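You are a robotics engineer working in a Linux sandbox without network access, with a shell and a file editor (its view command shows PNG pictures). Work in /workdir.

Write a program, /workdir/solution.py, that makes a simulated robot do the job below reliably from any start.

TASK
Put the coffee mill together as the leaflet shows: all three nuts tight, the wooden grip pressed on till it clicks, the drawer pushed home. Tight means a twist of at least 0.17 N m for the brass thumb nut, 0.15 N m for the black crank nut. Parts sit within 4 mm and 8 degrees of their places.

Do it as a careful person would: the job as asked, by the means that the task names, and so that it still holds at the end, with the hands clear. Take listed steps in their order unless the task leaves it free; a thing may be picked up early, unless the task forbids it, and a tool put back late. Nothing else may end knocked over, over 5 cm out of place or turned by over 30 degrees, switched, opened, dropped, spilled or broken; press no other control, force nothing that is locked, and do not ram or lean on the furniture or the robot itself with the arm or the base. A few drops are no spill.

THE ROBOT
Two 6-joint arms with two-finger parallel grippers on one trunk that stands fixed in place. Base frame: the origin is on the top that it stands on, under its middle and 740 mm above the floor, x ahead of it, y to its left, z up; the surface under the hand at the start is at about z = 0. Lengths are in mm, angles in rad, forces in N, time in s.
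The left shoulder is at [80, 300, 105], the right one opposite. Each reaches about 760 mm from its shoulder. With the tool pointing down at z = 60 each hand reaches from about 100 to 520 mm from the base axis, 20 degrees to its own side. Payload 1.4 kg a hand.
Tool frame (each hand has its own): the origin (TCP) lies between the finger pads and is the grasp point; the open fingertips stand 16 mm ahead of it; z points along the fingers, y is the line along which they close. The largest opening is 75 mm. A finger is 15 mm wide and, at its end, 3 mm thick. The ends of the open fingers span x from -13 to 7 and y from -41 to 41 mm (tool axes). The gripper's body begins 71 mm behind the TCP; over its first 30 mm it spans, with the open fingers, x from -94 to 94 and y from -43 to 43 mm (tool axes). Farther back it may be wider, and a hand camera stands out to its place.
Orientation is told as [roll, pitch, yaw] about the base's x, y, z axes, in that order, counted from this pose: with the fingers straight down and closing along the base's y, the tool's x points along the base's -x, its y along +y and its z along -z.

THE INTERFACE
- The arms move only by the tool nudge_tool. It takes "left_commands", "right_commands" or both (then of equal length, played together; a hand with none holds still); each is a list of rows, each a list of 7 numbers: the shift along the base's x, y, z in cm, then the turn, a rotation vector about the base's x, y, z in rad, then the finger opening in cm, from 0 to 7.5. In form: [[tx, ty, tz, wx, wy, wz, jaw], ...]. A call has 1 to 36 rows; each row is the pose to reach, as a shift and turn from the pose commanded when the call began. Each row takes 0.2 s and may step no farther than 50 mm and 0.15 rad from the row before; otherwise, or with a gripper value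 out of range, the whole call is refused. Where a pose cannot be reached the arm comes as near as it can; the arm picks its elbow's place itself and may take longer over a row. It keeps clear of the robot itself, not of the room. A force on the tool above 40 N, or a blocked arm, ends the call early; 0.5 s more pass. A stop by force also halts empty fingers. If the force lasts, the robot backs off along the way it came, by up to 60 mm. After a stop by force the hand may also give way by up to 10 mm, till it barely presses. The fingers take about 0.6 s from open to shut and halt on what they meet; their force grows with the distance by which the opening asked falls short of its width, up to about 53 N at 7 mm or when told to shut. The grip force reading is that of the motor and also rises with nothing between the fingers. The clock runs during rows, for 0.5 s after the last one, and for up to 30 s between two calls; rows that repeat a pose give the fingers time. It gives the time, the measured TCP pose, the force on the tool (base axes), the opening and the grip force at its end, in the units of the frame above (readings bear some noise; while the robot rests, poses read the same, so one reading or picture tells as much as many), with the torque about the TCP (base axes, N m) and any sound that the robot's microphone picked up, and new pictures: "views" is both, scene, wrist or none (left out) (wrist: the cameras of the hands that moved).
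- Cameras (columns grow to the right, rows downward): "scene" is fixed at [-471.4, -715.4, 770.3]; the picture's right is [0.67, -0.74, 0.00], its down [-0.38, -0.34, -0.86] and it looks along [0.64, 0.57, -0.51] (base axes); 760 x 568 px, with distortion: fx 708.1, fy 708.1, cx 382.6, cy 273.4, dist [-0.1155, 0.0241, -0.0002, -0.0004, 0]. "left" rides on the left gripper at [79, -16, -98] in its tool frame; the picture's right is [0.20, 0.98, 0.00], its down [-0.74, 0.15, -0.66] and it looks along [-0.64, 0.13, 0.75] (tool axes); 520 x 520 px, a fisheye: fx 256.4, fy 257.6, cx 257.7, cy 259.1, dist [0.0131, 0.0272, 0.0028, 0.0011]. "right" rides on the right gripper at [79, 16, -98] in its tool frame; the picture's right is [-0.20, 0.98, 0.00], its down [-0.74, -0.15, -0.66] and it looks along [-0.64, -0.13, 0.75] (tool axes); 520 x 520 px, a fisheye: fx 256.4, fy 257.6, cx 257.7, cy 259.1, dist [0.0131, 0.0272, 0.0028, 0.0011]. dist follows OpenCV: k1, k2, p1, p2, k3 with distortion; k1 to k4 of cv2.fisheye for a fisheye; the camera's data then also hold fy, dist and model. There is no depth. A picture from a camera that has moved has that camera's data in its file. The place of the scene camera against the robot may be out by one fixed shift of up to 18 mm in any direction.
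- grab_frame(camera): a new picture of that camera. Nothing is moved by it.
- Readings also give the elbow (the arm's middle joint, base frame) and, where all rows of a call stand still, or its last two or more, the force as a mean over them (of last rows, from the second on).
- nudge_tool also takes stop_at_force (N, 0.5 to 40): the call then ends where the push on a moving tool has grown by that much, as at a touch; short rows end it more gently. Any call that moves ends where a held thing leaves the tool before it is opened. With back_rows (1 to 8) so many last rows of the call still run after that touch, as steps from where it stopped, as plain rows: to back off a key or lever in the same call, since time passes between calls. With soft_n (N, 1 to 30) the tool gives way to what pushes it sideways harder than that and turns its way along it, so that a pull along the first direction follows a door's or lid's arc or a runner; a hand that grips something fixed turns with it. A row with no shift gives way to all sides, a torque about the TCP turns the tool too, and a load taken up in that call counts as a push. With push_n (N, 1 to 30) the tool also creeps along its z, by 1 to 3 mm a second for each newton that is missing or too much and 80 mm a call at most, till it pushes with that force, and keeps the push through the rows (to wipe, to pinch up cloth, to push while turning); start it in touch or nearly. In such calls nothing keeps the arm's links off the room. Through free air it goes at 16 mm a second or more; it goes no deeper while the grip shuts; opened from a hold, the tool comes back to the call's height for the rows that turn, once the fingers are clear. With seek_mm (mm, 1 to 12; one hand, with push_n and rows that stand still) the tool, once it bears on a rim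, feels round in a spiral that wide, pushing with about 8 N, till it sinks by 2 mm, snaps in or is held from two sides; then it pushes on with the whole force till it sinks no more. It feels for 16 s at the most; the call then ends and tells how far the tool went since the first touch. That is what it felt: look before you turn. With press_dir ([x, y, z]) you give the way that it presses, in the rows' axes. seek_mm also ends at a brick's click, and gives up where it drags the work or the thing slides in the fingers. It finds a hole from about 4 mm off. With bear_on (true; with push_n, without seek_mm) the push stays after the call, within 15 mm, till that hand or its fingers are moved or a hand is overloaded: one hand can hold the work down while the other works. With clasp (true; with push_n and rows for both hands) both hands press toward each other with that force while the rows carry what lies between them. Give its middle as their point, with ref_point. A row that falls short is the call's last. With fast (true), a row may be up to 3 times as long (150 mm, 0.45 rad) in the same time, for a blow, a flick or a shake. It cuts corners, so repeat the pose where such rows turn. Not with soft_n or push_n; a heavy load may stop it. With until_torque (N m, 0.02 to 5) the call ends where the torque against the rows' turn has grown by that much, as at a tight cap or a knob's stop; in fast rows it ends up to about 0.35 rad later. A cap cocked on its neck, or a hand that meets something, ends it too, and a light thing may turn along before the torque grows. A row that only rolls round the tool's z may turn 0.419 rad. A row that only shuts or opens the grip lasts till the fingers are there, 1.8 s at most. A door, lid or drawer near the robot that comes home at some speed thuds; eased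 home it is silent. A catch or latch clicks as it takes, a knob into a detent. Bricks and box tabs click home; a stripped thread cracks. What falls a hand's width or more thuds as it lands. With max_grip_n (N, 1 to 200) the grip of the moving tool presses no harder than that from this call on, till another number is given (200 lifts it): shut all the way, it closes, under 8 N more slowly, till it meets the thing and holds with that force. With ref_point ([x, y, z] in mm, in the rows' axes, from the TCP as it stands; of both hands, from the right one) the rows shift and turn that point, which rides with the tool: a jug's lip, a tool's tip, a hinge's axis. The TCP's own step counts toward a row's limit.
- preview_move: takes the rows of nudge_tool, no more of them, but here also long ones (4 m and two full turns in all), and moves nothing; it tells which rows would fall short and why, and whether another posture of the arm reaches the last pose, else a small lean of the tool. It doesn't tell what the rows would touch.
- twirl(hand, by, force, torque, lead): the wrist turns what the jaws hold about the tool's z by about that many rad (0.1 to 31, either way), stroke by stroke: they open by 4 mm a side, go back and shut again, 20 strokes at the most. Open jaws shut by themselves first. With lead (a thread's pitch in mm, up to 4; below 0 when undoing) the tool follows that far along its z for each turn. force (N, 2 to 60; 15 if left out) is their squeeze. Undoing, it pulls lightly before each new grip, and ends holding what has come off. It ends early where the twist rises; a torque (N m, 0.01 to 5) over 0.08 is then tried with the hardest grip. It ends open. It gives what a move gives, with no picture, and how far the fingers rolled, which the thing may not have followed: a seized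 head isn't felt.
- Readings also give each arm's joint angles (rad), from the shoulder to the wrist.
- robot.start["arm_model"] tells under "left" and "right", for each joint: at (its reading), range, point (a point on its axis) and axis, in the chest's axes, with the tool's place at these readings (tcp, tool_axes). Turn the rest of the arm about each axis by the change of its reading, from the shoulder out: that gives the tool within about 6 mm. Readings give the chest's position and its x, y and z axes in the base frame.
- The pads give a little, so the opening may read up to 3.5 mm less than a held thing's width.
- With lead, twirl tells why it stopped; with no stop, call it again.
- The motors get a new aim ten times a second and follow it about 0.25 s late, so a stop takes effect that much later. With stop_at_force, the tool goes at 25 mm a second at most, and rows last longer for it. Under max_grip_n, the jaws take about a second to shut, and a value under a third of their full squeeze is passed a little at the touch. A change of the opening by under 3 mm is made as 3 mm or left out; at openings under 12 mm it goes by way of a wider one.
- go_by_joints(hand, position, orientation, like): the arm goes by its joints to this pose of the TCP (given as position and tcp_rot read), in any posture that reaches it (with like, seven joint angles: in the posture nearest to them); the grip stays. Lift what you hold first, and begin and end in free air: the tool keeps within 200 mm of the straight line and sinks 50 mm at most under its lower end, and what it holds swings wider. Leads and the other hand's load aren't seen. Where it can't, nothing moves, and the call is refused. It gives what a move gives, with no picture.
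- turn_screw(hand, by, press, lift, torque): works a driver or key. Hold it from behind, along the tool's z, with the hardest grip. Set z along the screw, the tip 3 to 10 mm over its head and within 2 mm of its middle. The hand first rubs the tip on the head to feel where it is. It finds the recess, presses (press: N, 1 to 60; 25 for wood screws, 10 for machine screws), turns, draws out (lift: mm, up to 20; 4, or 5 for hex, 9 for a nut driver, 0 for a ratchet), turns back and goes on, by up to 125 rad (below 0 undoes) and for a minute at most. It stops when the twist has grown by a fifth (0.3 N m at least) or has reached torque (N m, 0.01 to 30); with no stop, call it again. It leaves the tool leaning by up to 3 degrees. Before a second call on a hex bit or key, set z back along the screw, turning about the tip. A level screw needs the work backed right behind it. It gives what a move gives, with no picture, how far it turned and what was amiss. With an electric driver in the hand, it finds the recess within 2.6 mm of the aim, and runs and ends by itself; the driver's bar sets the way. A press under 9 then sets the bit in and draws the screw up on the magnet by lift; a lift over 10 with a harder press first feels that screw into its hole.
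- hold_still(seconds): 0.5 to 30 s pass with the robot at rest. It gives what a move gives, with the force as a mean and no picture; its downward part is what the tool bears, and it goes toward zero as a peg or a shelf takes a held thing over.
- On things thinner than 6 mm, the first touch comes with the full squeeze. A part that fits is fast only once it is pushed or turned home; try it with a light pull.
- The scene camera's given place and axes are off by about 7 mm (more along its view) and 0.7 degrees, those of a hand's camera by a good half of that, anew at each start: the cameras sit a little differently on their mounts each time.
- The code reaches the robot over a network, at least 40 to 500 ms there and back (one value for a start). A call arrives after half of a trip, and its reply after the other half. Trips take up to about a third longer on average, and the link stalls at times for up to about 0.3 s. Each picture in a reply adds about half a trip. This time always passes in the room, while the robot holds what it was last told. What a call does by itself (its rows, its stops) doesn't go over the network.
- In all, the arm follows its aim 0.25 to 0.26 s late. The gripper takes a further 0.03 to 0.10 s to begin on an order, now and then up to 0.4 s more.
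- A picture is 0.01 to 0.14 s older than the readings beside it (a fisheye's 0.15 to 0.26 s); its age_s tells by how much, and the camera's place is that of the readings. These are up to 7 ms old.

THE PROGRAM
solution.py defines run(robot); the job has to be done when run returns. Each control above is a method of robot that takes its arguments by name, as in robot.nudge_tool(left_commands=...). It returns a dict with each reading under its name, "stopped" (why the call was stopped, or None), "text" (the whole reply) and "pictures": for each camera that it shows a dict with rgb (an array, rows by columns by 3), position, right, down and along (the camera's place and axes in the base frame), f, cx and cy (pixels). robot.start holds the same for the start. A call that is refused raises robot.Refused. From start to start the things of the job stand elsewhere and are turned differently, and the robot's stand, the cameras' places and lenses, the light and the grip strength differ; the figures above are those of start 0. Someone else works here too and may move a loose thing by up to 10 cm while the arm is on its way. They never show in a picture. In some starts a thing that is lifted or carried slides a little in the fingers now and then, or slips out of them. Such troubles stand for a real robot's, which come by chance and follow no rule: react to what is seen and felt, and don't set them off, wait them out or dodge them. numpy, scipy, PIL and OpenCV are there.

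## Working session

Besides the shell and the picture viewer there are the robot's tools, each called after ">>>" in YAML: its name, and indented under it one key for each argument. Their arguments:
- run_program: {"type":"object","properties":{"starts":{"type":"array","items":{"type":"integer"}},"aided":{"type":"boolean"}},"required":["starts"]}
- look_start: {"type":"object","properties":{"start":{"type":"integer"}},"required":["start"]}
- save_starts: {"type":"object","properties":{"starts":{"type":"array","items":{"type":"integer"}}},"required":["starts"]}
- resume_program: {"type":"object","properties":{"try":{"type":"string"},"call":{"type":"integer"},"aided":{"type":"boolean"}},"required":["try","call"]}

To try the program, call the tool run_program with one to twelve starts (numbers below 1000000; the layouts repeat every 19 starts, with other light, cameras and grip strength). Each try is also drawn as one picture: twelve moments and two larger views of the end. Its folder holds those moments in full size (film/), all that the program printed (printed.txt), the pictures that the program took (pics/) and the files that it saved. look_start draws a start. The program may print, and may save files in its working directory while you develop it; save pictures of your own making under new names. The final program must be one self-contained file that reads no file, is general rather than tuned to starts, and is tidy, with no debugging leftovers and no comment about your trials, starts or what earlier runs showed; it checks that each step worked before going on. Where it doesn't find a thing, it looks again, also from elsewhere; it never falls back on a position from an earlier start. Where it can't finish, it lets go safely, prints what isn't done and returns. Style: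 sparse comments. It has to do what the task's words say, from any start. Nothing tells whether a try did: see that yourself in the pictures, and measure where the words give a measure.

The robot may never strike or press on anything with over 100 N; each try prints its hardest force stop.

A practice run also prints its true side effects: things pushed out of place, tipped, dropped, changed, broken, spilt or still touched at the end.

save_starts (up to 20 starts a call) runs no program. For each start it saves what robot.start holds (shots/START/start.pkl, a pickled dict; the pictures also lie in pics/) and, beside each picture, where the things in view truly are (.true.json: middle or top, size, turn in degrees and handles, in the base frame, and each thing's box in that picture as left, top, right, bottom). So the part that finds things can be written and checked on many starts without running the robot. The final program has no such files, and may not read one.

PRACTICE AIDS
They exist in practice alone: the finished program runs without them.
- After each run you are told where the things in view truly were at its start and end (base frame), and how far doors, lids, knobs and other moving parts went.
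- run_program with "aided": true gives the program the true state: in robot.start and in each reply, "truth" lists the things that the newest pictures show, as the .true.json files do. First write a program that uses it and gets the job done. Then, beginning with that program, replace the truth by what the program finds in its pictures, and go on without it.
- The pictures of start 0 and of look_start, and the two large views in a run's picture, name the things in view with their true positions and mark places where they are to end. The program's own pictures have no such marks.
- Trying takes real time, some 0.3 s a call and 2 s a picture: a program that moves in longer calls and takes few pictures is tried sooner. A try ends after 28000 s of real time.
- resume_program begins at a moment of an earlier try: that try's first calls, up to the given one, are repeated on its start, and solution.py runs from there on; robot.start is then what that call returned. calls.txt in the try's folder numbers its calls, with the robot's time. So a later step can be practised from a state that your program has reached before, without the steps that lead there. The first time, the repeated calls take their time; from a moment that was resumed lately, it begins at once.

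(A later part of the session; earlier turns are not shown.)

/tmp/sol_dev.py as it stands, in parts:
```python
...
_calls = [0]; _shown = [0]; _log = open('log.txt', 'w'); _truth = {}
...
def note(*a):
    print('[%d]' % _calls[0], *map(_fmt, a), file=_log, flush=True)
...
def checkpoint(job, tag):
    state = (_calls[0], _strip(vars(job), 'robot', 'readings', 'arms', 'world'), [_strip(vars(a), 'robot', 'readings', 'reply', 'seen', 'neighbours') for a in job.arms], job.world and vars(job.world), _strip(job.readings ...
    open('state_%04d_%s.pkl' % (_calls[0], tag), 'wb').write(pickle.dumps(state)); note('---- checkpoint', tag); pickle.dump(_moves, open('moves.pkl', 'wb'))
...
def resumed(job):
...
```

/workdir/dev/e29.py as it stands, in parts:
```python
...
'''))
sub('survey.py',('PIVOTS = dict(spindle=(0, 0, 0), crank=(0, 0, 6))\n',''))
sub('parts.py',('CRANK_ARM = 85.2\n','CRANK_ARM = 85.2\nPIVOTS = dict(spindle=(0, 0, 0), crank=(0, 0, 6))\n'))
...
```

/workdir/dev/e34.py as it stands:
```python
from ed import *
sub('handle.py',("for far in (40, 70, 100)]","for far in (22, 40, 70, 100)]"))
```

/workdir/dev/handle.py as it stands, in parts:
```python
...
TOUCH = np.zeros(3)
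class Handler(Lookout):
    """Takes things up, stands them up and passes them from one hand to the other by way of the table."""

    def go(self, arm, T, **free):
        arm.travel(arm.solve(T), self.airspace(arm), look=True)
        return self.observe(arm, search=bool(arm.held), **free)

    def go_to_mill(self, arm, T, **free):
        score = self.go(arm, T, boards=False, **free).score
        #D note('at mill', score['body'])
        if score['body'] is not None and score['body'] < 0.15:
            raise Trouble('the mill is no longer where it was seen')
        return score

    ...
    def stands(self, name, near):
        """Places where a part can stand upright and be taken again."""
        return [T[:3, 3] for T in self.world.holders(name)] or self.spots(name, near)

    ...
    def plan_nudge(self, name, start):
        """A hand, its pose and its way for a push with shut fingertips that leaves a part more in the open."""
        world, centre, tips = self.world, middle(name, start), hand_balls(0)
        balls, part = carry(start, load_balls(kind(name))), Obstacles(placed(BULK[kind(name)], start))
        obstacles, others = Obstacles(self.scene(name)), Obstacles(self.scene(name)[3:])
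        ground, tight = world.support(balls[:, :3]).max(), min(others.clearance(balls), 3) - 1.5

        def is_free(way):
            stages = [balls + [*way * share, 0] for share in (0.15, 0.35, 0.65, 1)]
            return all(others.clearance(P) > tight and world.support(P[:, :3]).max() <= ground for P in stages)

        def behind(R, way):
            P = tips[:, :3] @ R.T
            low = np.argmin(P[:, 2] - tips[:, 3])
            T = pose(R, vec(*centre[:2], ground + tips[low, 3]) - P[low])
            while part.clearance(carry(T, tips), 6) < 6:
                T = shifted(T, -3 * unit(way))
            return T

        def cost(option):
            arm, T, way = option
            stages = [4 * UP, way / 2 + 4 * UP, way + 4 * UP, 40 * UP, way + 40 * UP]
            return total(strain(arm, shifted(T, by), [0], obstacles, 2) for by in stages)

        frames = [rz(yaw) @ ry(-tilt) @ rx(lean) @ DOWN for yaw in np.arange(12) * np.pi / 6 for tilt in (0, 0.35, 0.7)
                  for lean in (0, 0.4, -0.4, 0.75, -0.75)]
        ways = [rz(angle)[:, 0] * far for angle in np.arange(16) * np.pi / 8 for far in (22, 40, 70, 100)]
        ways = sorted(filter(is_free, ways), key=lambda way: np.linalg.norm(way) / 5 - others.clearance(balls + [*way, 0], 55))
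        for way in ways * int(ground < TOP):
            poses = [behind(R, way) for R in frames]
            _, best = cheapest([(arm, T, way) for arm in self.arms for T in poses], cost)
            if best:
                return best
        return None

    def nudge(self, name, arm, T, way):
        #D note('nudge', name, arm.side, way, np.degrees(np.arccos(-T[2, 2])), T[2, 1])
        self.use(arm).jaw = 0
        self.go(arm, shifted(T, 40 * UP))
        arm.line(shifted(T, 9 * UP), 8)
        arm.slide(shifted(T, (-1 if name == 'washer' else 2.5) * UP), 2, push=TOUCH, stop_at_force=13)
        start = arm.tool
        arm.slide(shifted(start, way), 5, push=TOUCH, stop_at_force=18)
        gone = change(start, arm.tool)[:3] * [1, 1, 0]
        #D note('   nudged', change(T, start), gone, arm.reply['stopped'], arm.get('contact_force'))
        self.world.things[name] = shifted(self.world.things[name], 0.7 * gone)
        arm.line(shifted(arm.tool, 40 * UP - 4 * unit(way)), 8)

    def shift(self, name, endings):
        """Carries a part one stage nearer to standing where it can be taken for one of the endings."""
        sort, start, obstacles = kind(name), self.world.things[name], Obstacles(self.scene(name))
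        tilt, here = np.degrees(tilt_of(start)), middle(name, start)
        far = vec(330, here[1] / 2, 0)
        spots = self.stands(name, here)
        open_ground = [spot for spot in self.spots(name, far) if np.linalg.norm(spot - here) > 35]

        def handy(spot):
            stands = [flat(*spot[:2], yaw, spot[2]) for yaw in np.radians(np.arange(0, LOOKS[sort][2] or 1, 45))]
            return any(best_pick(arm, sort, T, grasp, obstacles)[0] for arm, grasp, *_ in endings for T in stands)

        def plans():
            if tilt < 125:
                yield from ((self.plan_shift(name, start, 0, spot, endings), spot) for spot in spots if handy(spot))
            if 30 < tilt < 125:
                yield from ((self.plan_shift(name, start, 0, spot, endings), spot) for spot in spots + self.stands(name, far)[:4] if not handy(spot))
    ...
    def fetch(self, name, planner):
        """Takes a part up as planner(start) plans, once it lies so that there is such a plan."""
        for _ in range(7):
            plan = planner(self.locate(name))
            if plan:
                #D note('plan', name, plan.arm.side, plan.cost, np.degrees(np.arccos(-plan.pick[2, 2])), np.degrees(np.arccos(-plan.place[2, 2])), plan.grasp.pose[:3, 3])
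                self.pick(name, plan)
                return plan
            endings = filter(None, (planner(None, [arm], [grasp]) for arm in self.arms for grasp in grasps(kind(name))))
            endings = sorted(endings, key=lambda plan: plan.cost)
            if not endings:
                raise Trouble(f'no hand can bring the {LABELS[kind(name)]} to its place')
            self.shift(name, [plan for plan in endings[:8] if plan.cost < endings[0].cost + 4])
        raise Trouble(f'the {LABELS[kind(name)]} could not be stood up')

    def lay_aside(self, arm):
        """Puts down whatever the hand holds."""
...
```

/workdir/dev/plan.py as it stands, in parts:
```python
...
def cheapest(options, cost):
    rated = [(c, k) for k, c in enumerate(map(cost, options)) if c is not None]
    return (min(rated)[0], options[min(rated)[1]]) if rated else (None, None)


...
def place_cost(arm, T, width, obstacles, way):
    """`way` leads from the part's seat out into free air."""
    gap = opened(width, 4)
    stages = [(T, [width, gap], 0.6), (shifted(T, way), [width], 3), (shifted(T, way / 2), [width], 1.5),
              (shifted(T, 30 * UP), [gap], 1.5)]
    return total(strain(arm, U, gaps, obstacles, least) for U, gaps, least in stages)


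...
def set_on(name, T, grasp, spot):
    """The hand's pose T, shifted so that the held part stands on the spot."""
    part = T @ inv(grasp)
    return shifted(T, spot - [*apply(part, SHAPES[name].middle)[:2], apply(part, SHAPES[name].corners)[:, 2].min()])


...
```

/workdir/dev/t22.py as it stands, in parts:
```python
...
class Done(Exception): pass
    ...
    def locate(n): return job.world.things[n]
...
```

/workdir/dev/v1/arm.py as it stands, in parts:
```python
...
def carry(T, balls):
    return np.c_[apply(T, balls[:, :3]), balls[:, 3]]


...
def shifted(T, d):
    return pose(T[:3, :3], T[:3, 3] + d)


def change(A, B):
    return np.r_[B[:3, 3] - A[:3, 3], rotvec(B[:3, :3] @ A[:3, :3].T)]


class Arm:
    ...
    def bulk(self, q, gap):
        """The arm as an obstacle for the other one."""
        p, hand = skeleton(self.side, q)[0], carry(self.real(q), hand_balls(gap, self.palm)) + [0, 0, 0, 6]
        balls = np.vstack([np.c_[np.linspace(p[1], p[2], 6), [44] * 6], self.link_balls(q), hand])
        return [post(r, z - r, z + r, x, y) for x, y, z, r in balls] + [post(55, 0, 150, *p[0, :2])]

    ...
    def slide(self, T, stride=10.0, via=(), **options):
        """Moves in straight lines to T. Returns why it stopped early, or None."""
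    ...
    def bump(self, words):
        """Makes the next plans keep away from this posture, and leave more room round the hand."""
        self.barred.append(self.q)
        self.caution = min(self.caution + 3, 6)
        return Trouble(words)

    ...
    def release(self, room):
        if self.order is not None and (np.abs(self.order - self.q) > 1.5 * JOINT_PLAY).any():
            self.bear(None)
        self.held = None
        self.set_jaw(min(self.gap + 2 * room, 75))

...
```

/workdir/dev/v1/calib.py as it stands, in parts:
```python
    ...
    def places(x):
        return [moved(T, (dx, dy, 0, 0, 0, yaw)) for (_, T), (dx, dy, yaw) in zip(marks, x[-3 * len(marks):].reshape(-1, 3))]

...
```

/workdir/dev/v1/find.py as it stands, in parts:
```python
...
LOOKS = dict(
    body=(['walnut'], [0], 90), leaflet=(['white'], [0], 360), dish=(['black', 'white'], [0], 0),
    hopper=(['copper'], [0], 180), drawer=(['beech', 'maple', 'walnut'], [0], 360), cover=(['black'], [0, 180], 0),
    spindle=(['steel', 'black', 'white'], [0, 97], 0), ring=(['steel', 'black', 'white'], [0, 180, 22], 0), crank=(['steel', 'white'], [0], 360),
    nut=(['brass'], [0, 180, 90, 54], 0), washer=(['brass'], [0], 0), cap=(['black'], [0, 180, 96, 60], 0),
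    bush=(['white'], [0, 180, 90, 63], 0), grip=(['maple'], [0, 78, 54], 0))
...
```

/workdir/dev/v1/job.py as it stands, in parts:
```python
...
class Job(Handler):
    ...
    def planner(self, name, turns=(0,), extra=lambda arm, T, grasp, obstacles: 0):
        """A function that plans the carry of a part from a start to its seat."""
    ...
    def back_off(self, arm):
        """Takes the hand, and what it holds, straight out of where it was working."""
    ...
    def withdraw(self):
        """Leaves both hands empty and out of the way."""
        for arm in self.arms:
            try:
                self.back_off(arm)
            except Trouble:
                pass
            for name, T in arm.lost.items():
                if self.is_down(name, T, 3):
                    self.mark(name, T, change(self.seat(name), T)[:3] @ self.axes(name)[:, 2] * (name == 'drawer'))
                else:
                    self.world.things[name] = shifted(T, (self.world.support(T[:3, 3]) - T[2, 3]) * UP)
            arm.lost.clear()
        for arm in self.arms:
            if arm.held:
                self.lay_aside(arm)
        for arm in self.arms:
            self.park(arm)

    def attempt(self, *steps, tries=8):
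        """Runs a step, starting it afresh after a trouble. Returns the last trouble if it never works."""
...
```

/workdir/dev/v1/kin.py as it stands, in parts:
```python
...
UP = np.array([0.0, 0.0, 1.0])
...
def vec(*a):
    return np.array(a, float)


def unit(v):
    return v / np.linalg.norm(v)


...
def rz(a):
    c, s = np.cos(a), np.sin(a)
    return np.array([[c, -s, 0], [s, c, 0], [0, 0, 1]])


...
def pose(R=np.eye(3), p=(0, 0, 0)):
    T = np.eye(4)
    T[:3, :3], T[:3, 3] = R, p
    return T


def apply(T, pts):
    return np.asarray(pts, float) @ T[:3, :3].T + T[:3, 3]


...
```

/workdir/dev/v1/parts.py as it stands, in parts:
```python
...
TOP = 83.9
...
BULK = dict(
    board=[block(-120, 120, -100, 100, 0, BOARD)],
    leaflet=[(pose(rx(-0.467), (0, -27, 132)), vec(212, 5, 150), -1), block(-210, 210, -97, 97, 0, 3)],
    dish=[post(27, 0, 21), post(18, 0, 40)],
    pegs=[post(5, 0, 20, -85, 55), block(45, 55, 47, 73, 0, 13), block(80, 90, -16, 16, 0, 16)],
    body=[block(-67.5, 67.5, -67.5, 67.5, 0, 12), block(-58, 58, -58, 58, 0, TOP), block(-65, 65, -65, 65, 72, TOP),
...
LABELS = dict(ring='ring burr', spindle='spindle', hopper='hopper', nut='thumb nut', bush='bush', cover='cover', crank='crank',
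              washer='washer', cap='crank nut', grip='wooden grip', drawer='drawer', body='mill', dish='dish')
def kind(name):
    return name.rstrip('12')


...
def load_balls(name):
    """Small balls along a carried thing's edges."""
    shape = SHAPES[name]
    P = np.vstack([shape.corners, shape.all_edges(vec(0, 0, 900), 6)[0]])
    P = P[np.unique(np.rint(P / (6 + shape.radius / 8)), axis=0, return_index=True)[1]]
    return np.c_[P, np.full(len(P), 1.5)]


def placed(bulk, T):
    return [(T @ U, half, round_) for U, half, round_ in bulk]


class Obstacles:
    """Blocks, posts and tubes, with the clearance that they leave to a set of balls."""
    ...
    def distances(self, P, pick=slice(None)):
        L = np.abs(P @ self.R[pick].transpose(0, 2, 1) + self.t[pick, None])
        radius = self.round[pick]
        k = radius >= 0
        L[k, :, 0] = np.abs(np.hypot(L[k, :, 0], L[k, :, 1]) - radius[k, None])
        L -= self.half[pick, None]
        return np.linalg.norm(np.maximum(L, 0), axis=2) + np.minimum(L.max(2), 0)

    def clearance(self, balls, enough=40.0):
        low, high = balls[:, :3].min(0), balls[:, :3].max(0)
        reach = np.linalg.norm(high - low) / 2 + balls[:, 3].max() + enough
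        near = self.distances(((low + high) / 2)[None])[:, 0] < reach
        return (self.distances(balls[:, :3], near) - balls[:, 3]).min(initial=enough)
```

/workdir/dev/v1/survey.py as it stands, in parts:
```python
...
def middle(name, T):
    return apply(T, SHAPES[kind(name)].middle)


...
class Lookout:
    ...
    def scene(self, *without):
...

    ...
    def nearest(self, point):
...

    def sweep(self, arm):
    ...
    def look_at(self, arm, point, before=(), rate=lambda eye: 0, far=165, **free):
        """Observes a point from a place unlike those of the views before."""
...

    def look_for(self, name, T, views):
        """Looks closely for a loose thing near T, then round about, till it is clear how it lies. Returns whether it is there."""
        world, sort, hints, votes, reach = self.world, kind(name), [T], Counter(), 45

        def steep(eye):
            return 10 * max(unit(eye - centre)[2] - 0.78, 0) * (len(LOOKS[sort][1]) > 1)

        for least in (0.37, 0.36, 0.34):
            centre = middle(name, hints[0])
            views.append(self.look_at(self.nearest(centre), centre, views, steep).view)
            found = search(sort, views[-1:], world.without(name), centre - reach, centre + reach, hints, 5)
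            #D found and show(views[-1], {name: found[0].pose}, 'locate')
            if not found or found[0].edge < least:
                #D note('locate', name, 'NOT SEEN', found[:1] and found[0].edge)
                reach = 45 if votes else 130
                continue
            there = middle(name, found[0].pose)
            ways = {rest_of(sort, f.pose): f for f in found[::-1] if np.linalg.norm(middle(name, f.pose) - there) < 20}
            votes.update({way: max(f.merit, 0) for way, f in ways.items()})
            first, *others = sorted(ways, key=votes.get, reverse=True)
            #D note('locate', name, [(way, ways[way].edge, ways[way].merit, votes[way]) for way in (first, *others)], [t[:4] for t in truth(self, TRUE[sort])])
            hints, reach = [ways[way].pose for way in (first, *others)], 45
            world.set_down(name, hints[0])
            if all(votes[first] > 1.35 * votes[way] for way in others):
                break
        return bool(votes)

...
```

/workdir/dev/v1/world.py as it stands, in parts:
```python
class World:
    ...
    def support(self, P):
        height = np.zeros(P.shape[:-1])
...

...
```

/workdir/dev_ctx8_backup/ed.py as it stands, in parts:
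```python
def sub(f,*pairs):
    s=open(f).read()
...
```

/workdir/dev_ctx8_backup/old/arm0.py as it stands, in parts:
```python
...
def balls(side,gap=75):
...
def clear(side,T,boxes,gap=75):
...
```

```bash
cd /workdir/dev; cat x6.py; cat t56.py; cat ed.py; sed -n 285,435p job.py
```

```text
def _run(robot):
    job = resumed(Job(robot)); job.step = 0
    job.attempt(job.survey); job.attempt(job.put_on, 'ring')
    w = job.world; r = np.random.default_rng(int(w.home[0, 3] * 100))
    def misplace(name):
        plan = job.fetch(name, job.planner(name)); arm = plan.arm; ob = Obstacles(job.scene())
        for _ in range(400):
            if name == 'spindle': p = (w.cup[:3, 3] + (w.home[:3, 3] - w.cup[:3, 3]) * r.random() * .6 + r.normal(size=3) * 30) * [1, 1, 0] + 35 * UP
            else: p = apply(w.things['body'] @ pose(rz(r.integers(4) * np.pi / 2)), (r.uniform(-40, 40), r.uniform(84, 94), r.uniform(40, 95)))
            if Obstacles(job.scene()[3:]).distances((p * [1, 1, 0] + 10 * UP)[None]).min() < (35 if name == 'spindle' else 15): continue
            _, T = cheapest([set_on(kind(name), pose(rz(y)) @ arm.grasp, arm.grasp, p) for y in np.arange(18) * np.pi / 9], lambda T: place_cost(arm, T, arm.gap, ob, 45 * UP))
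            if T is not None: break
        job.go(arm, shifted(T, 45 * UP)); arm.line(T); arm.release(7); arm.line(shifted(T, 45 * UP))
        w.things[name] = shifted(T @ inv(arm.grasp), (w.support(p[None])[0] - p[2]) * UP); note('MISPLACED', name, p)
    def take(name):
        plan = job.fetch(name, job.planner(name)); job.lay_aside(plan.arm)
    out = []
    for name in ('spindle', 'washer', ('nut1', 'cap', 'bush', 'grip')[r.integers(4)]):
        note('===== misplace', name); job.attempt(misplace, name); _troubles.clear()
        note('===== recover', name); job.step = 2; checkpoint(job, 'step' + name); n = _calls[0]
        try: t = job.attempt(*((job.put_on, name) if name == 'spindle' else (take, name)), tries=4)
        except Trouble as e: t = e
        out.append((name, str(t or 'ok'), _calls[0] - n, list(_troubles))); _troubles.clear(); job.withdraw()
    print(out)
"""drop test of planning: t56 name[,name] seeds LAYOUTS"""
from t22 import *
def dropped(job,name,seed):
    w=job.world; r=np.random.default_rng(seed); s=kind(name)
    a=middle(name,w.things[name]) if name in w.things else vec(300,0,0); b=w.things['body'][:3,3]
    ways=[(k,T) for k,T in rests(s) if not (s=='spindle' and k[0]==0)]
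    tilts=sorted({k[0] for k,_ in ways})
    for _ in range(500):
        tilt=tilts[r.integers(len(tilts))]; opts=[T for k,T in ways if k[0]==tilt]
        p=(a+(b-a)*r.random()+r.normal(size=3)*45)*[1,1,0]; p[2]=w.support(p[None])[0]
        T=shifted(pose(rz(r.random()*6.28))@opts[0],p); balls=carry(T,load_balls(s))
        if p[2]<20 and np.ptp(w.support(balls[:,:3]))==0 and Obstacles(job.scene(name)[3:]).clearance(balls)>0 and p[0]>130: return tidy(name,T),tilt
if __name__=='__main__':
  for L in map(int,sys.argv[3:]):
    for name in sys.argv[1].split(','):
      for seed in map(int,sys.argv[2].split(',')):
        job=mill_world(L,ORDER[:ORDER.index(name)]); T,tilt=dropped(job,name,seed*100+L); job.world.things[name]=T
        print(L,name,seed,tilt,middle(name,T)[:2].astype(int),int(np.degrees(np.arctan2(T[1,2],T[0,2]))),'|',dry(job,name),flush=True)
def sub(f,*pairs):
    s=open(f).read()
    for a,b in pairs:
        assert s.count(a)==1,(f,a,s.count(a))
        s=s.replace(a,b)
    open(f,'w').write(s)
def cut(f,a,b,new):
    s=open(f).read(); assert s.count(a)==1,(f,a,s.count(a)); i=s.index(a); j=s.index(b,i+1) if b else len(s)
    open(f,'w').write(s[:i]+new+s[j:])
        for count in range(int(56 / stroke) + 8):
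            arm.settle(shifted(start, height * UP), 2.0, 1)
            arm.set_jaw(0, 60 if firm else 15)
            if abs(arm.gap - width) > 4:
                raise Trouble(f'the fingers missed the {LABELS[kind(name)]}')
            aside = pull()
            if firm:
                stop = arm.swing(centre + aside, -min(stroke, 1.1), step=0.028, until_torque=torque - 0.03 * min(self.again, 2))
            else:
                stop = arm.swing(centre + aside, -stroke, stroke / 2 / np.pi * PITCH + 0.6, until_torque=0.14)
            aside = 0.4 * (aside + pull()) * (not stop)
            centre, start = centre + aside, shifted(start, aside)
            angle = wrap(heading_of(start @ inv(arm.tool)) - stroke / 2) + stroke / 2
            #D note('   turn', count, firm, stop and stop[:60], angle, (arm.tool @ inv(plan.grasp.pose))[:3, 3] - centre, arm.get('contact_force'), arm.get('torque')[2], arm.gap, (centre - self.seat(name)[:3, 3])[:2])
            arm.set_jaw(opened(width))
            met = met + 1 if firm and stop and 'torque' in stop else 0
            if met == 2:
                return self.leave(arm, name, self.seat(name))
            #D if stop: arm.snap(); note('   true', [t[:4] for t in truth(self, TRUE[kind(name)]) + truth(self, 'mill crank') if t[0][2] > 60])
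            height = max(height - angle / 2 / np.pi * PITCH, 0)
            firm = bool(stop) or height == 0 and count % 3 == 0
            arm.trace([turned(shifted(start, height * UP), -a, centre) for a in np.linspace(angle, 0, int(abs(angle) / 0.11) + 2)[1:]])
        raise Trouble(f'the {LABELS[kind(name)]} does not come tight')

    def screw_on_nut(self, name):
        if self.is_loose(name, 3):
            self.start_nut(name)
        plan = plan_strokes(self.arms, 'nut', self.seat(name), Obstacles(self.scene(name)))
        if plan.cost < 0.5:
            raise Trouble('no hand can turn the thumb nut')
        self.use(plan.arm)
        self.tighten(name, 0.3, plan)

    def far_side(self):
        """The heading from the spindle toward the shoulder that is farther from it."""
        centre = self.seat('crank')[:3, 3]
        x, y, _ = shoulder(self.other(self.nearest(centre)).side) - centre
        return np.arctan2(y, x + 130)

    def put_on_crank(self):
        """Rests the crank on the spindle's square, and turns it till it drops on."""
        if self.is_on('crank'):
            return
        centre, quarter = self.seat('crank')[:3, 3], 1.75

        def swing(arm, T, grasp, obstacles):
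            if span(arm, shifted(T, 3 * UP), centre, grasp.width, obstacles, -quarter) == quarter:
                return 3 * wrap(heading_of(T @ inv(grasp.pose)) - quarter - self.far_side()) ** 2

        arm, aim = self.bring('crank', turns=np.arange(24) * np.pi / 12, extra=swing)
        self.insert(arm, aim)
        for angles in ([-quarter], [quarter, -quarter]):
            for angle in angles:
                self.use(arm).swing(self.seat('crank')[:3, 3], angle, step=0.05, push_n=4, press_dir=[0, 0, -1])
                #D note('   swung', self.height(arm))
            arm.play([vec(0, 0, 1.5, 0, 0, 0)])
            self.sink(arm, 10, -0.7)
            if self.measure(arm)[2] < 5:
                return self.let_go(arm)
            arm.line(shifted(arm.tool, 11 * UP - self.offset(arm)), 3)
        raise Trouble("the crank does not drop onto the spindle's square")

    def find_crank(self):
        """Looks which way the crank points."""
        world, centre, views = self.world, self.seat('crank')[:3, 3], []
        near = self.nearest(centre)
        for arm in (near, self.other(near), near):
            views.append(self.look_at(arm, centre + 10 * UP, views, far=200).view)
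            world.turn_crank(0)
            crank = world.things['crank']
            guesses = [turned(crank, angle, centre) for angle in np.arange(0, 2 * np.pi, 0.1)]
            merit, T = best_guess(views[-1:], 'crank', guesses, [0.7, 0.7, 0.7, 0.04, 0.04, 0.06])
            if merit > 1.2:
                return world.turn_crank(heading_of(T @ inv(crank)))
        raise Trouble('the crank was not seen on the spindle')

    def fork(self, arm, crank, obstacles):
        """The best pose for open fingers on both sides of the crank's end."""
        def cost(option):
            T, price = option
            return total([price, *(strain(arm, backed(T, by), [30], obstacles, 1.5) for by in (0, 45))])

        frames = [(hand_frame(np.pi + yaw, tilt), 3 * yaw ** 2 + 3 * (tilt - 1.2) ** 2)
                  for yaw in (0, -0.3, 0.3, -0.55, 0.55) for tilt in (0.7, 0.95, 1.2, 1.45)]
        _, best = cheapest([(backed(crank @ pose(R, (CRANK_ARM, 0, 11)), 2), price) for R, price in frames], cost)
        return best and best[0]

    def plan_cap(self):
        plans = []
        for arm in self.arms:
            T = self.fork(arm, self.world.things['crank'], Obstacles(self.scene()))
            if T is not None:
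                obstacles = Obstacles(self.scene('cap') + arm.bulk(arm.solve(T), 30))
                plans.append((plan_strokes([self.other(arm)], 'cap', self.seat('cap'), obstacles), arm, T))
        return max((p for p in plans if p[0].cost > 1.3), key=lambda p: p[0].cost, default=None)

    def screw_on_cap(self):
        world = self.world
        if self.is_loose('cap', 2.5):
            self.start_nut('cap')
        self.find_crank()
        found = self.plan_cap()
        if found is None:
            self.turn_crank(self.far_side())
            found = self.plan_cap()
        if found is None:
            raise Trouble('no hand can hold the crank while the other turns its nut')
        plan, helper, T = found
        fork = inv(world.things['crank']) @ T
        self.use(helper).jaw = 56
        self.go_to_mill(helper, backed(T, 45))
        helper.line(backed(world.things['crank'] @ fork, 25), look=True)
        self.observe(helper, False)
        helper.line(world.things['crank'] @ fork, 4)
        helper.set_jaw(0, 10)
        #D note('fork', helper.gap)
        if helper.gap < 4:
            raise Trouble("the fingers missed the crank's end")
        helper.set_jaw(helper.gap + 4)
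        self.tighten('cap', 0.28, plan)
        self.park(plan.arm)
        helper.set_jaw(44)
        helper.line(backed(helper.tool, 45))

    def turn_crank(self, heading):
        """Takes the crank by its end and turns it, in as many goes as it takes."""
        world = self.world
        for _ in range(6):
            crank, centre = world.things['crank'], self.seat('crank')[:3, 3]
            angle = wrap(heading - heading_of(crank))
            #D note('turn crank', np.degrees(angle))
            if abs(angle) < 0.05:
                return
            name = 'grip' if 'grip' in world.fitted else 'crank'
            point, width = ((CRANK_ARM, 0, 35), 28.8) if name == 'grip' else ((CRANK_ARM, 0, 20), 7.9)
            obstacles = Obstacles(self.scene('crank', 'grip'))

            def cost(option):
                arm, T = option
                place = place_cost(arm, T, opened(width), obstacles, 40 * UP)
                return place and place + 12 * (abs(angle) - span(arm, T, centre, width, obstacles, angle))

            poses = [backed(crank @ pose(hand_frame(yaw, tilt), point), 11) for yaw in np.arange(18) * np.pi / 9 for tilt in (0.3, 0.55, 0.8, 1.05)]
            _, best = cheapest([(arm, T) for arm in self.arms for T in poses], cost)
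            if best is None:
                break
            arm, T = best
            hold, turn = inv(crank) @ T, np.sign(angle) * span(arm, T, centre, width, obstacles, angle)
            self.use(arm).jaw = width + 20
            self.go_to_mill(arm, shifted(T, 40 * UP))
            arm.line(world.things['crank'] @ hold, 5)
```

```bash
cd /workdir/dev; cat > e35.py <<'EOF'
from ed import *
sub('handle.py',
("""        balls, part = carry(start, load_balls(kind(name))), Obstacles(placed(BULK[kind(name)], start))
        obstacles, others = Obstacles(self.scene(name)), Obstacles(self.scene(name)[3:])
        ground, tight = world.support(balls[:, :3]).max(), min(others.clearance(balls), 3) - 1.5

        def is_free(way):
            stages = [balls + [*way * share, 0] for share in (0.15, 0.35, 0.65, 1)]
            return all(others.clearance(P) > tight and world.support(P[:, :3]).max() <= ground for P in stages)
""",
"""        balls, part = carry(start, load_balls(kind(name))), Obstacles(placed(BULK[kind(name)], start))
        obstacles, others = Obstacles(self.scene(name)), Obstacles(self.scene(name)[3:])
        ground, room = world.support(balls[:, :3]).max(), others.clearance(balls, 55)

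        def helps(way):
            stages = [balls + [*way * share, 0] for share in (0.15, 0.35, 0.65, 1)]
            return others.clearance(stages[-1], 70) > room + 8 and all(
                others.clearance(P) > min(room, 3) - 1.5 and world.support(P[:, :3]).max() <= ground for P in stages)
"""),
("filter(is_free, ways)", "filter(helps, ways)"),
("""        arm.slide(shifted(start, way), 5, push=TOUCH, stop_at_force=18)
        gone = change(start, arm.tool)[:3] * [1, 1, 0]
""", """        stop = arm.slide(shifted(start, way), 5, push=TOUCH, stop_at_force=18)
        gone = change(start, arm.tool)[:3] * [1, 1, 0]
"""),
("""        arm.line(shifted(arm.tool, 40 * UP - 4 * unit(way)), 8)
""", """        if stop:
            raise arm.bump(f'the {LABELS[kind(name)]} could not be pushed into the open')
        arm.line(shifted(arm.tool, 40 * UP - 4 * unit(way)), 8)
"""),
("""        far = vec(330, here[1] / 2, 0)
        spots = self.stands(name, here)
        open_ground = [spot for spot in self.spots(name, far) if np.linalg.norm(spot - here) > 35]
""", """        far = vec(330, here[1] / 2, 0)
        spots = self.stands(name, here)
        self.left = [*self.left[-5:], here]
        open_ground = [spot for spot in self.spots(name, far) if np.linalg.norm((spot - self.left)[:, :2], axis=1).min() > 35]
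"""),
("""from one hand to the other by way of the table.\"\"\"

""", """from one hand to the other by way of the table.\"\"\"

    left = []

"""),
)
sub('survey.py',
("""        def steep(eye):
            return 10 * max(unit(eye - centre)[2] - 0.78, 0) * (len(LOOKS[sort][1]) > 1)
""", """        def drawback(eye):
            steep = max(unit(eye - centre)[2] - 0.78, 0) * (len(LOOKS[sort][1]) > 1)
            return 10 * steep + 9 * self.is_hidden(centre, eye, name)
"""),
("centre, views, steep).view)", "centre, views, drawback).view)"),
("""    def look_for(self, name, T, views):
""", """    def is_hidden(self, point, eye, *without):
        line = np.linspace(point + unit(eye - point) * 12, eye, 24)
        return Obstacles(self.world.bulk(*without)).distances(line).min() < 2

    def look_behind_mill(self, name):
        \"\"\"Views of the ground that the mill hides from the usual places.\"\"\"
        views = []
        for angle in (0, -0.9, 0.9):
            point = self.world.things['body'][:3, 3] + 110 * rz(angle)[:, 0] + 8 * UP
            with suppress(Trouble):
                views.append(self.look_at(self.nearest(point), point, (), lambda eye: 9 * self.is_hidden(point, eye, name)).view)
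        return views

    def look_for(self, name, T, views):
"""),
("""        for arm in self.arms:
            views += map(arm.prepare, self.sweep(arm))
        tried = []
""", """        views += self.look_behind_mill(name)
        for arm in self.arms:
            views += map(arm.prepare, self.sweep(arm))
        tried = []
"""),
)
EOF
python e35.py; cat build.py; head -30 kin.py; grep -n "class Obstacles" -A48 *.py | grep -v "^final\|^e[0-9]" | head -70; grep -n "^def search" -A62 find.py
```

```text
"""build.py final | dev [state.pkl] [extra.py]"""
import sys,re,os,base64,zlib
D=os.path.dirname(os.path.abspath(__file__)); a=sys.argv[1:]
parts=[open(f'{D}/{m}.py').read().strip('\n') for m in open(D+'/modules.txt').read().split()]
src='\n\n\n'.join(parts)+'\n'
if a[0]=='final': src=re.sub(r'(?m)^ *#D .*\n','',src)
else:
    st=[x for x in a if x.endswith('.pkl')]; ex=[x for x in a if x.endswith('.py')]
    src=src.replace('#D ','')+'\nSTATE=%r\n'%(base64.b64encode(zlib.compress(open(st[0],'rb').read())) if st else None)+open(D+'/dev.py').read()+''.join('\n'+open(x).read() for x in ex)
    if st: print('resume',st[0].split('/')[-2],int(st[0].split('state_')[1][:4]))
open(D+'/../solution.py','w').write(src); compile(src,'solution.py','exec'); print(len(src.splitlines()),'lines')
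import numpy as np
import cv2
from collections import Counter, namedtuple
from functools import lru_cache
from numpy.linalg import inv
from scipy.optimize import least_squares
from scipy.spatial import ConvexHull
from scipy.spatial.transform import Rotation

UP = np.array([0.0, 0.0, 1.0])
DOWN = np.diag([-1.0, 1.0, -1.0])
WRIST_TO_TCP = np.array([44.0, 0.0, 166.3])
Q_LOW = np.array([-2.5, -1.5, 0.06, -1.53, -1.5, -2.05])
Q_HIGH = np.array([2.5, 2.03, 3.0, 1.53, 1.5, 2.05])


def vec(*a):
    return np.array(a, float)


def unit(v):
    return v / np.linalg.norm(v)


def rot(w):
    return cv2.Rodrigues(np.asarray(w, float))[0]


def rotvec(R):
    return Rotation.from_matrix(R).as_rotvec()
--
parts.py:114:class Obstacles:
parts.py-115-    """Blocks, posts and tubes, with the clearance that they leave to a set of balls."""
parts.py-116-
parts.py-117-    def __init__(self, items):
parts.py-118-        self.items = list(items)
parts.py-119-        frames = np.array([inv(U) for U, _, _ in self.items])
parts.py-120-        self.R, self.t = frames[:, :3, :3], frames[:, :3, 3]
parts.py-121-        self.half = np.array([h for _, h, _ in self.items])
parts.py-122-        self.round = np.array([r for _, _, r in self.items])
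parts.py-123-
parts.py-124-    def distances(self, P, pick=slice(None)):
parts.py-125-        L = np.abs(P @ self.R[pick].transpose(0, 2, 1) + self.t[pick, None])
parts.py-126-        radius = self.round[pick]
parts.py-127-        k = radius >= 0
parts.py-128-        L[k, :, 0] = np.abs(np.hypot(L[k, :, 0], L[k, :, 1]) - radius[k, None])
parts.py-129-        L -= self.half[pick, None]
parts.py-130-        return np.linalg.norm(np.maximum(L, 0), axis=2) + np.minimum(L.max(2), 0)
parts.py-131-
parts.py-132-    def clearance(self, balls, enough=40.0):
parts.py-133-        low, high = balls[:, :3].min(0), balls[:, :3].max(0)
parts.py-134-        reach = np.linalg.norm(high - low) / 2 + balls[:, 3].max() + enough
parts.py-135-        near = self.distances(((low + high) / 2)[None])[:, 0] < reach
parts.py-136-        return (self.distances(balls[:, :3], near) - balls[:, 3]).min(initial=enough)
154:def search(name, views, world, low, high, hints=(), spots=10):
155-    """The poses between two corners on the table at which the thing may lie, best first."""
156-    shape, found = SHAPES[name], []
157-
158-    def tried(T, near):
159-        if not near:
160-            return 0
161-        close = np.linalg.norm(near[0].C[:3, 3] - T[:3, 3]) < 14 * shape.radius
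162-        reaches = (13, 9, 6, 4, 2) if close and shape.radius > 20 else (9, 6, 4, 2) if close else (6, 4, 2)
163-        f = refine(name, T, near[:5], world.leeway(name, T), reaches)
164-        if np.mean(world.taken(name).distances(apply(f.pose, probes(name)[0])).min(0) < -1) > 0.15:
165-            return 0
166-        found.append(f)
167-        return f.edge
168-
169-    for T in hints:
170-        tried(T, best_views(views, apply(T, shape.middle), 5))
171-    for centre in hot_spots(name, views, world, low, high, spots):
172-        near = best_views(views, centre, 8)
173-        guesses = guesses_at(name, near, world, centre) if near else []
174-        best = 0
175-        for k, (score, T) in enumerate(guesses[:16]):
176-            if score > 0.1 and (k < 4 or best > 0.25):
177-                best = max(best, tried(T, near))
178-        if best > 0.5:
179-            break
180-    best = max(found, key=lambda f: f.merit, default=None)
181-    if best and best.edge < 0.55 and world.leeway(name, best.pose)[3] > 0.1:
182-        centre = apply(best.pose, shape.middle)
183-        for way in np.arange(6) * np.pi / 3:
184-            tried(moved(best.pose, np.r_[UP, 0.12 * rz(way)[:, 0]], centre), best_views(views, centre, 5))
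185-    return sorted(found, key=lambda f: -f.merit)
186-
187-
188-def find_leaflet(views, world):
189-    """It stands beyond the boards, where the table's colour gives way to its white."""
190-    mid, cell = (world.boards[0][:3, 3] + world.boards[1][:3, 3]) / 2, 6.0
191-    grid = columns(mid + [60, -420, 0], mid + [420, 420, 0], cell)
192-    votes = (0.5 - share(views, ['table', 'board'], grid)).astype(np.float32)
193-    around, best = columns([-40 * cell] * 2, [40.5 * cell] * 2, cell), []
194-    for yaw in np.arange(-2.3, -0.8, 0.04):
195-        x, y, _ = np.moveaxis(around @ rz(yaw), -1, 0)
196-        under, about = (np.abs(x) < 210) & (np.abs(y - 20) < 20), (np.abs(x) < 240) & (np.abs(y) < 40)
197-        score = cv2.filter2D(votes, -1, (2.0 * under - about).astype(np.float32) / about.sum(), borderType=cv2.BORDER_CONSTANT)
198-        best.append((score.max(), *grid.reshape(-1, 3)[score.argmax(), :2], yaw))
199-    score, *place = max(best)
200-    T = flat(*place) @ pose(p=(0, 96.5, 0))
201-    return refine('leaflet', T, best_views(views, apply(T, (0, -96, 20)), 10), vec(8, 8, 0.5, 0.003, 0.003, 0.04), (8, 5, 3))
202-
203-
204-def face_studs(T, views):
205-    """Of the mill's two ways to stand square, the one whose studs the views show."""
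206-    def rating(U):
207-        f = fit([(view, SHAPES['body']) for view in views], lambda x: [inv(view.C) @ moved(U, x) for view in views],
208-                [1, 1, 0.5, 0.003, 0.003, 0.01], reaches=(3, 2))
209-        return (f.score - 0.3) @ f.seen
210-
211-    return max((T, T @ pose(rz(np.pi / 2))), key=rating)
212-
213-
214-def facing(T, eye):
215-    return unit(apply(inv(T), eye) - [0, -57, 22])[1] * -1
216-
```

```bash
cd /workdir/dev; cat > e36.py <<'EOF'
from ed import *
sub('kin.py', ("from functools import", "from contextlib import suppress\nfrom functools import"))
sub('job.py', ("""            try:
                self.back_off(arm)
            except Trouble:
                pass
""", """            with suppress(Trouble):
                self.back_off(arm)
"""))
sub('handle.py',
("""    left = []

""", ""),
("""        self.left = [*self.left[-5:], here]
""", """        visited.append(here)
"""),
("(spot - self.left)", "(spot - visited)"),
("def shift(self, name, endings):", "def shift(self, name, endings, visited):"),
("""        for _ in range(7):
            plan = planner(self.locate(name))
""", """        visited = []
        for _ in range(7):
            plan = planner(self.locate(name))
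"""),
("endings[0].cost + 4])", "endings[0].cost + 4], visited)"),
)
EOF
python e36.py; cat t22.py; python build.py final; (time ./py smoke.py 18) 2>&1 | tail -8
```

```text
"""dry run of planning: for each layout and part, plans fetch (with simulated shifts)"""
from t14 import *
class Done(Exception): pass
def dry(job,name):
    log=[]
    def locate(n): return job.world.things[n]
    def pick(n,plan): job.last=plan; return plan.arm
    def put_down(arm,T,spot):
        p=job.last; part=T@inv(p.grasp.pose); t=np.degrees(tilt_of(part)); rest=min(LOOKS[kind(name)][1][:3],key=lambda r:abs(r-t))
        if not LOOKS[kind(name)][2]: part=pose(tidy(name,part)[:3,:3]@ry(np.radians(rest-t)),part[:3,3])
        else: part=pose(rz(heading_of(part)),part[:3,3])
        job.world.things[name]=part; log.append('%s>%d(%d)@%s'%(arm.side[0],rest,t,spot[:2].astype(int)))
    def go(*a,**k): raise Done
    def nudge(n,arm,T,way):
        U=shifted(job.world.things[n],way*.85); U=shifted(U,UP*(job.world.support(middle(n,U)[None])[0]-apply(U,SHAPES[kind(n)].corners)[:,2].min())); job.world.things[n]=U
        log.append('nudge %s%s t%d'%(arm.side[0],way[:2].astype(int),np.degrees(np.arccos(-T[2,2]))))
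    job.nudge=nudge
    job.locate,job.pick,job.put_down,job.go_to_mill=locate,pick,put_down,go; job.find_crank=lambda:0
    t=time.time()
    try:
        {'crank':job.put_on_crank,'nut':lambda:job.start_nut(name),'cap':lambda:job.start_nut(name)}.get(kind(name),lambda:job.bring(name))()
    except Done: p=job.last; log.append('%s %.1f tilt %d/%d'%(p.arm.side[0],p.cost,np.degrees(np.arccos(-p.pick[2,2])),np.degrees(np.arccos(-p.place[2,2]))))
    except Trouble as e: log.append('FAIL '+str(e))
    return ' '.join(log)+' %.0fs'%(time.time()-t)
if __name__=='__main__':
  names=[a for a in sys.argv[1:] if not a.isdigit()] or ORDER
  for L in map(int,filter(str.isdigit,sys.argv[1:])):
    for name in names:
        job=mill_world(L,ORDER[:ORDER.index(name)])
        if name=='drawer':
            job.push=lambda arm,T,out,far,*a:print('  mill pushed',arm.side,-out*far,np.degrees(np.arccos(-T[2,2]))) or 0; job.locate_mill=lambda *a:0; job.planner('drawer')(None) or job.make_room(); del job.push
        if name in job.world.things: print(L,name,dry(job,name),flush=True)
        if name=='drawer':
            job.use=lambda arm:arm
            try: job.push_drawer(50,1)
            except Trouble as e: print(L,'FAIL',e)
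            except Done: pass
2898 lines
put_on ring ok 13 6s; put_on spindle ok 28 9s; put_on hopper ok 52 7s; screw_on_nut nut1 ok 86 15s; screw_on_nut nut2 ok 145 27s; put_on bush ok 163 10s; put_on cover ok 179 6s; put_on_crank ok 201 6s; put_on washer ok 214 2s; screw_on_cap ok 262 14s; press_on_grip ok 298 19s; point_crank ok 305 1s; close_drawer ok 330 13s; withdraw ok 332 0s; 

real	2m16.890s
user	2m12.814s
sys	0m3.514s
```

```bash
cd /workdir/dev; python - <<'EOF'
from ed import *
sub('handle.py', ("        for way in ways * int(ground < TOP):\n", "        #D ways = getattr(self, 'ways', None) or ways\n        for way in ways * int(ground < TOP):\n"))
EOF
cat > x7.py <<'EOF'
def _run(robot):
    job = resumed(Job(robot)); job.step = 0
    job.attempt(job.survey); job.attempt(job.put_on, 'ring')
    w = job.world; r = np.random.default_rng(int(w.home[0, 3] * 100))
    def misplace(name):
        plan = job.fetch(name, job.planner(name)); arm = plan.arm; ob = Obstacles(job.scene())
        for k in range(600):
            face = w.things['body'] @ pose(rz(r.integers(4) * np.pi / 2))
            p = apply(face, (r.uniform(-30, 30), r.uniform(100, 125), 0)) * [1, 1, 0]
            way = [p + (apply(face, (0, 0, 0)) - apply(face, (0, 1, 0))) * s for s in (0, 15, 30, 45)]
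            if w.support(np.array(way)).max() > 0 and np.ptp(w.support(np.array(way[:3]))) > 0: continue
            p[2] = w.support(p[None])[0] + (0 if name != 'washer' else 12)
            if Obstacles(job.scene('body')[3:]).distances(np.array(way) + 10 * UP).min() < 30: continue
            _, T = cheapest([set_on(kind(name), pose(rz(y)) @ arm.grasp, arm.grasp, p + UP) for y in np.arange(18) * np.pi / 9], lambda T: place_cost(arm, T, arm.gap, ob, 45 * UP))
            if T is not None: break
        job.go(arm, shifted(T, 45 * UP)); arm.line(T); arm.release(7); arm.line(shifted(T, 45 * UP))
        w.things[name] = shifted(T @ inv(arm.grasp), (w.support(p[None])[0] - p[2]) * UP); note('MISPLACED', name, p)
        job.locate(name)
        far = apply(inv(face), middle(name, w.things[name]))[1] - 72
        job.ways = [-face[:3, 1] * far * s for s in (1, .8)]
        push = job.plan_nudge(name, w.things[name]); job.ways = None
        if push: job.nudge(name, *push)
        job.locate(name); note('PUSHED TO', apply(inv(face), middle(name, w.things[name])), bool(push))
    def take(name):
        plan = job.fetch(name, job.planner(name)); job.lay_aside(plan.arm)
    out = []
    for name in (('nut1', 'bush')[r.integers(2)], ('cap', 'grip')[r.integers(2)], 'washer'):
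        note('===== misplace', name); job.attempt(misplace, name, tries=1); _troubles.clear(); job.withdraw()
        note('===== recover', name); job.step = 2; checkpoint(job, 'step' + name); n = _calls[0]
        try: t = job.attempt(take, name, tries=3)
        except Trouble as e: t = e
        out.append((name, str(t or 'ok'), _calls[0] - n, list(_troubles))); _troubles.clear(); job.withdraw()
    print(out)
EOF
python build.py dev x7.py
```

```text
3050 lines
```

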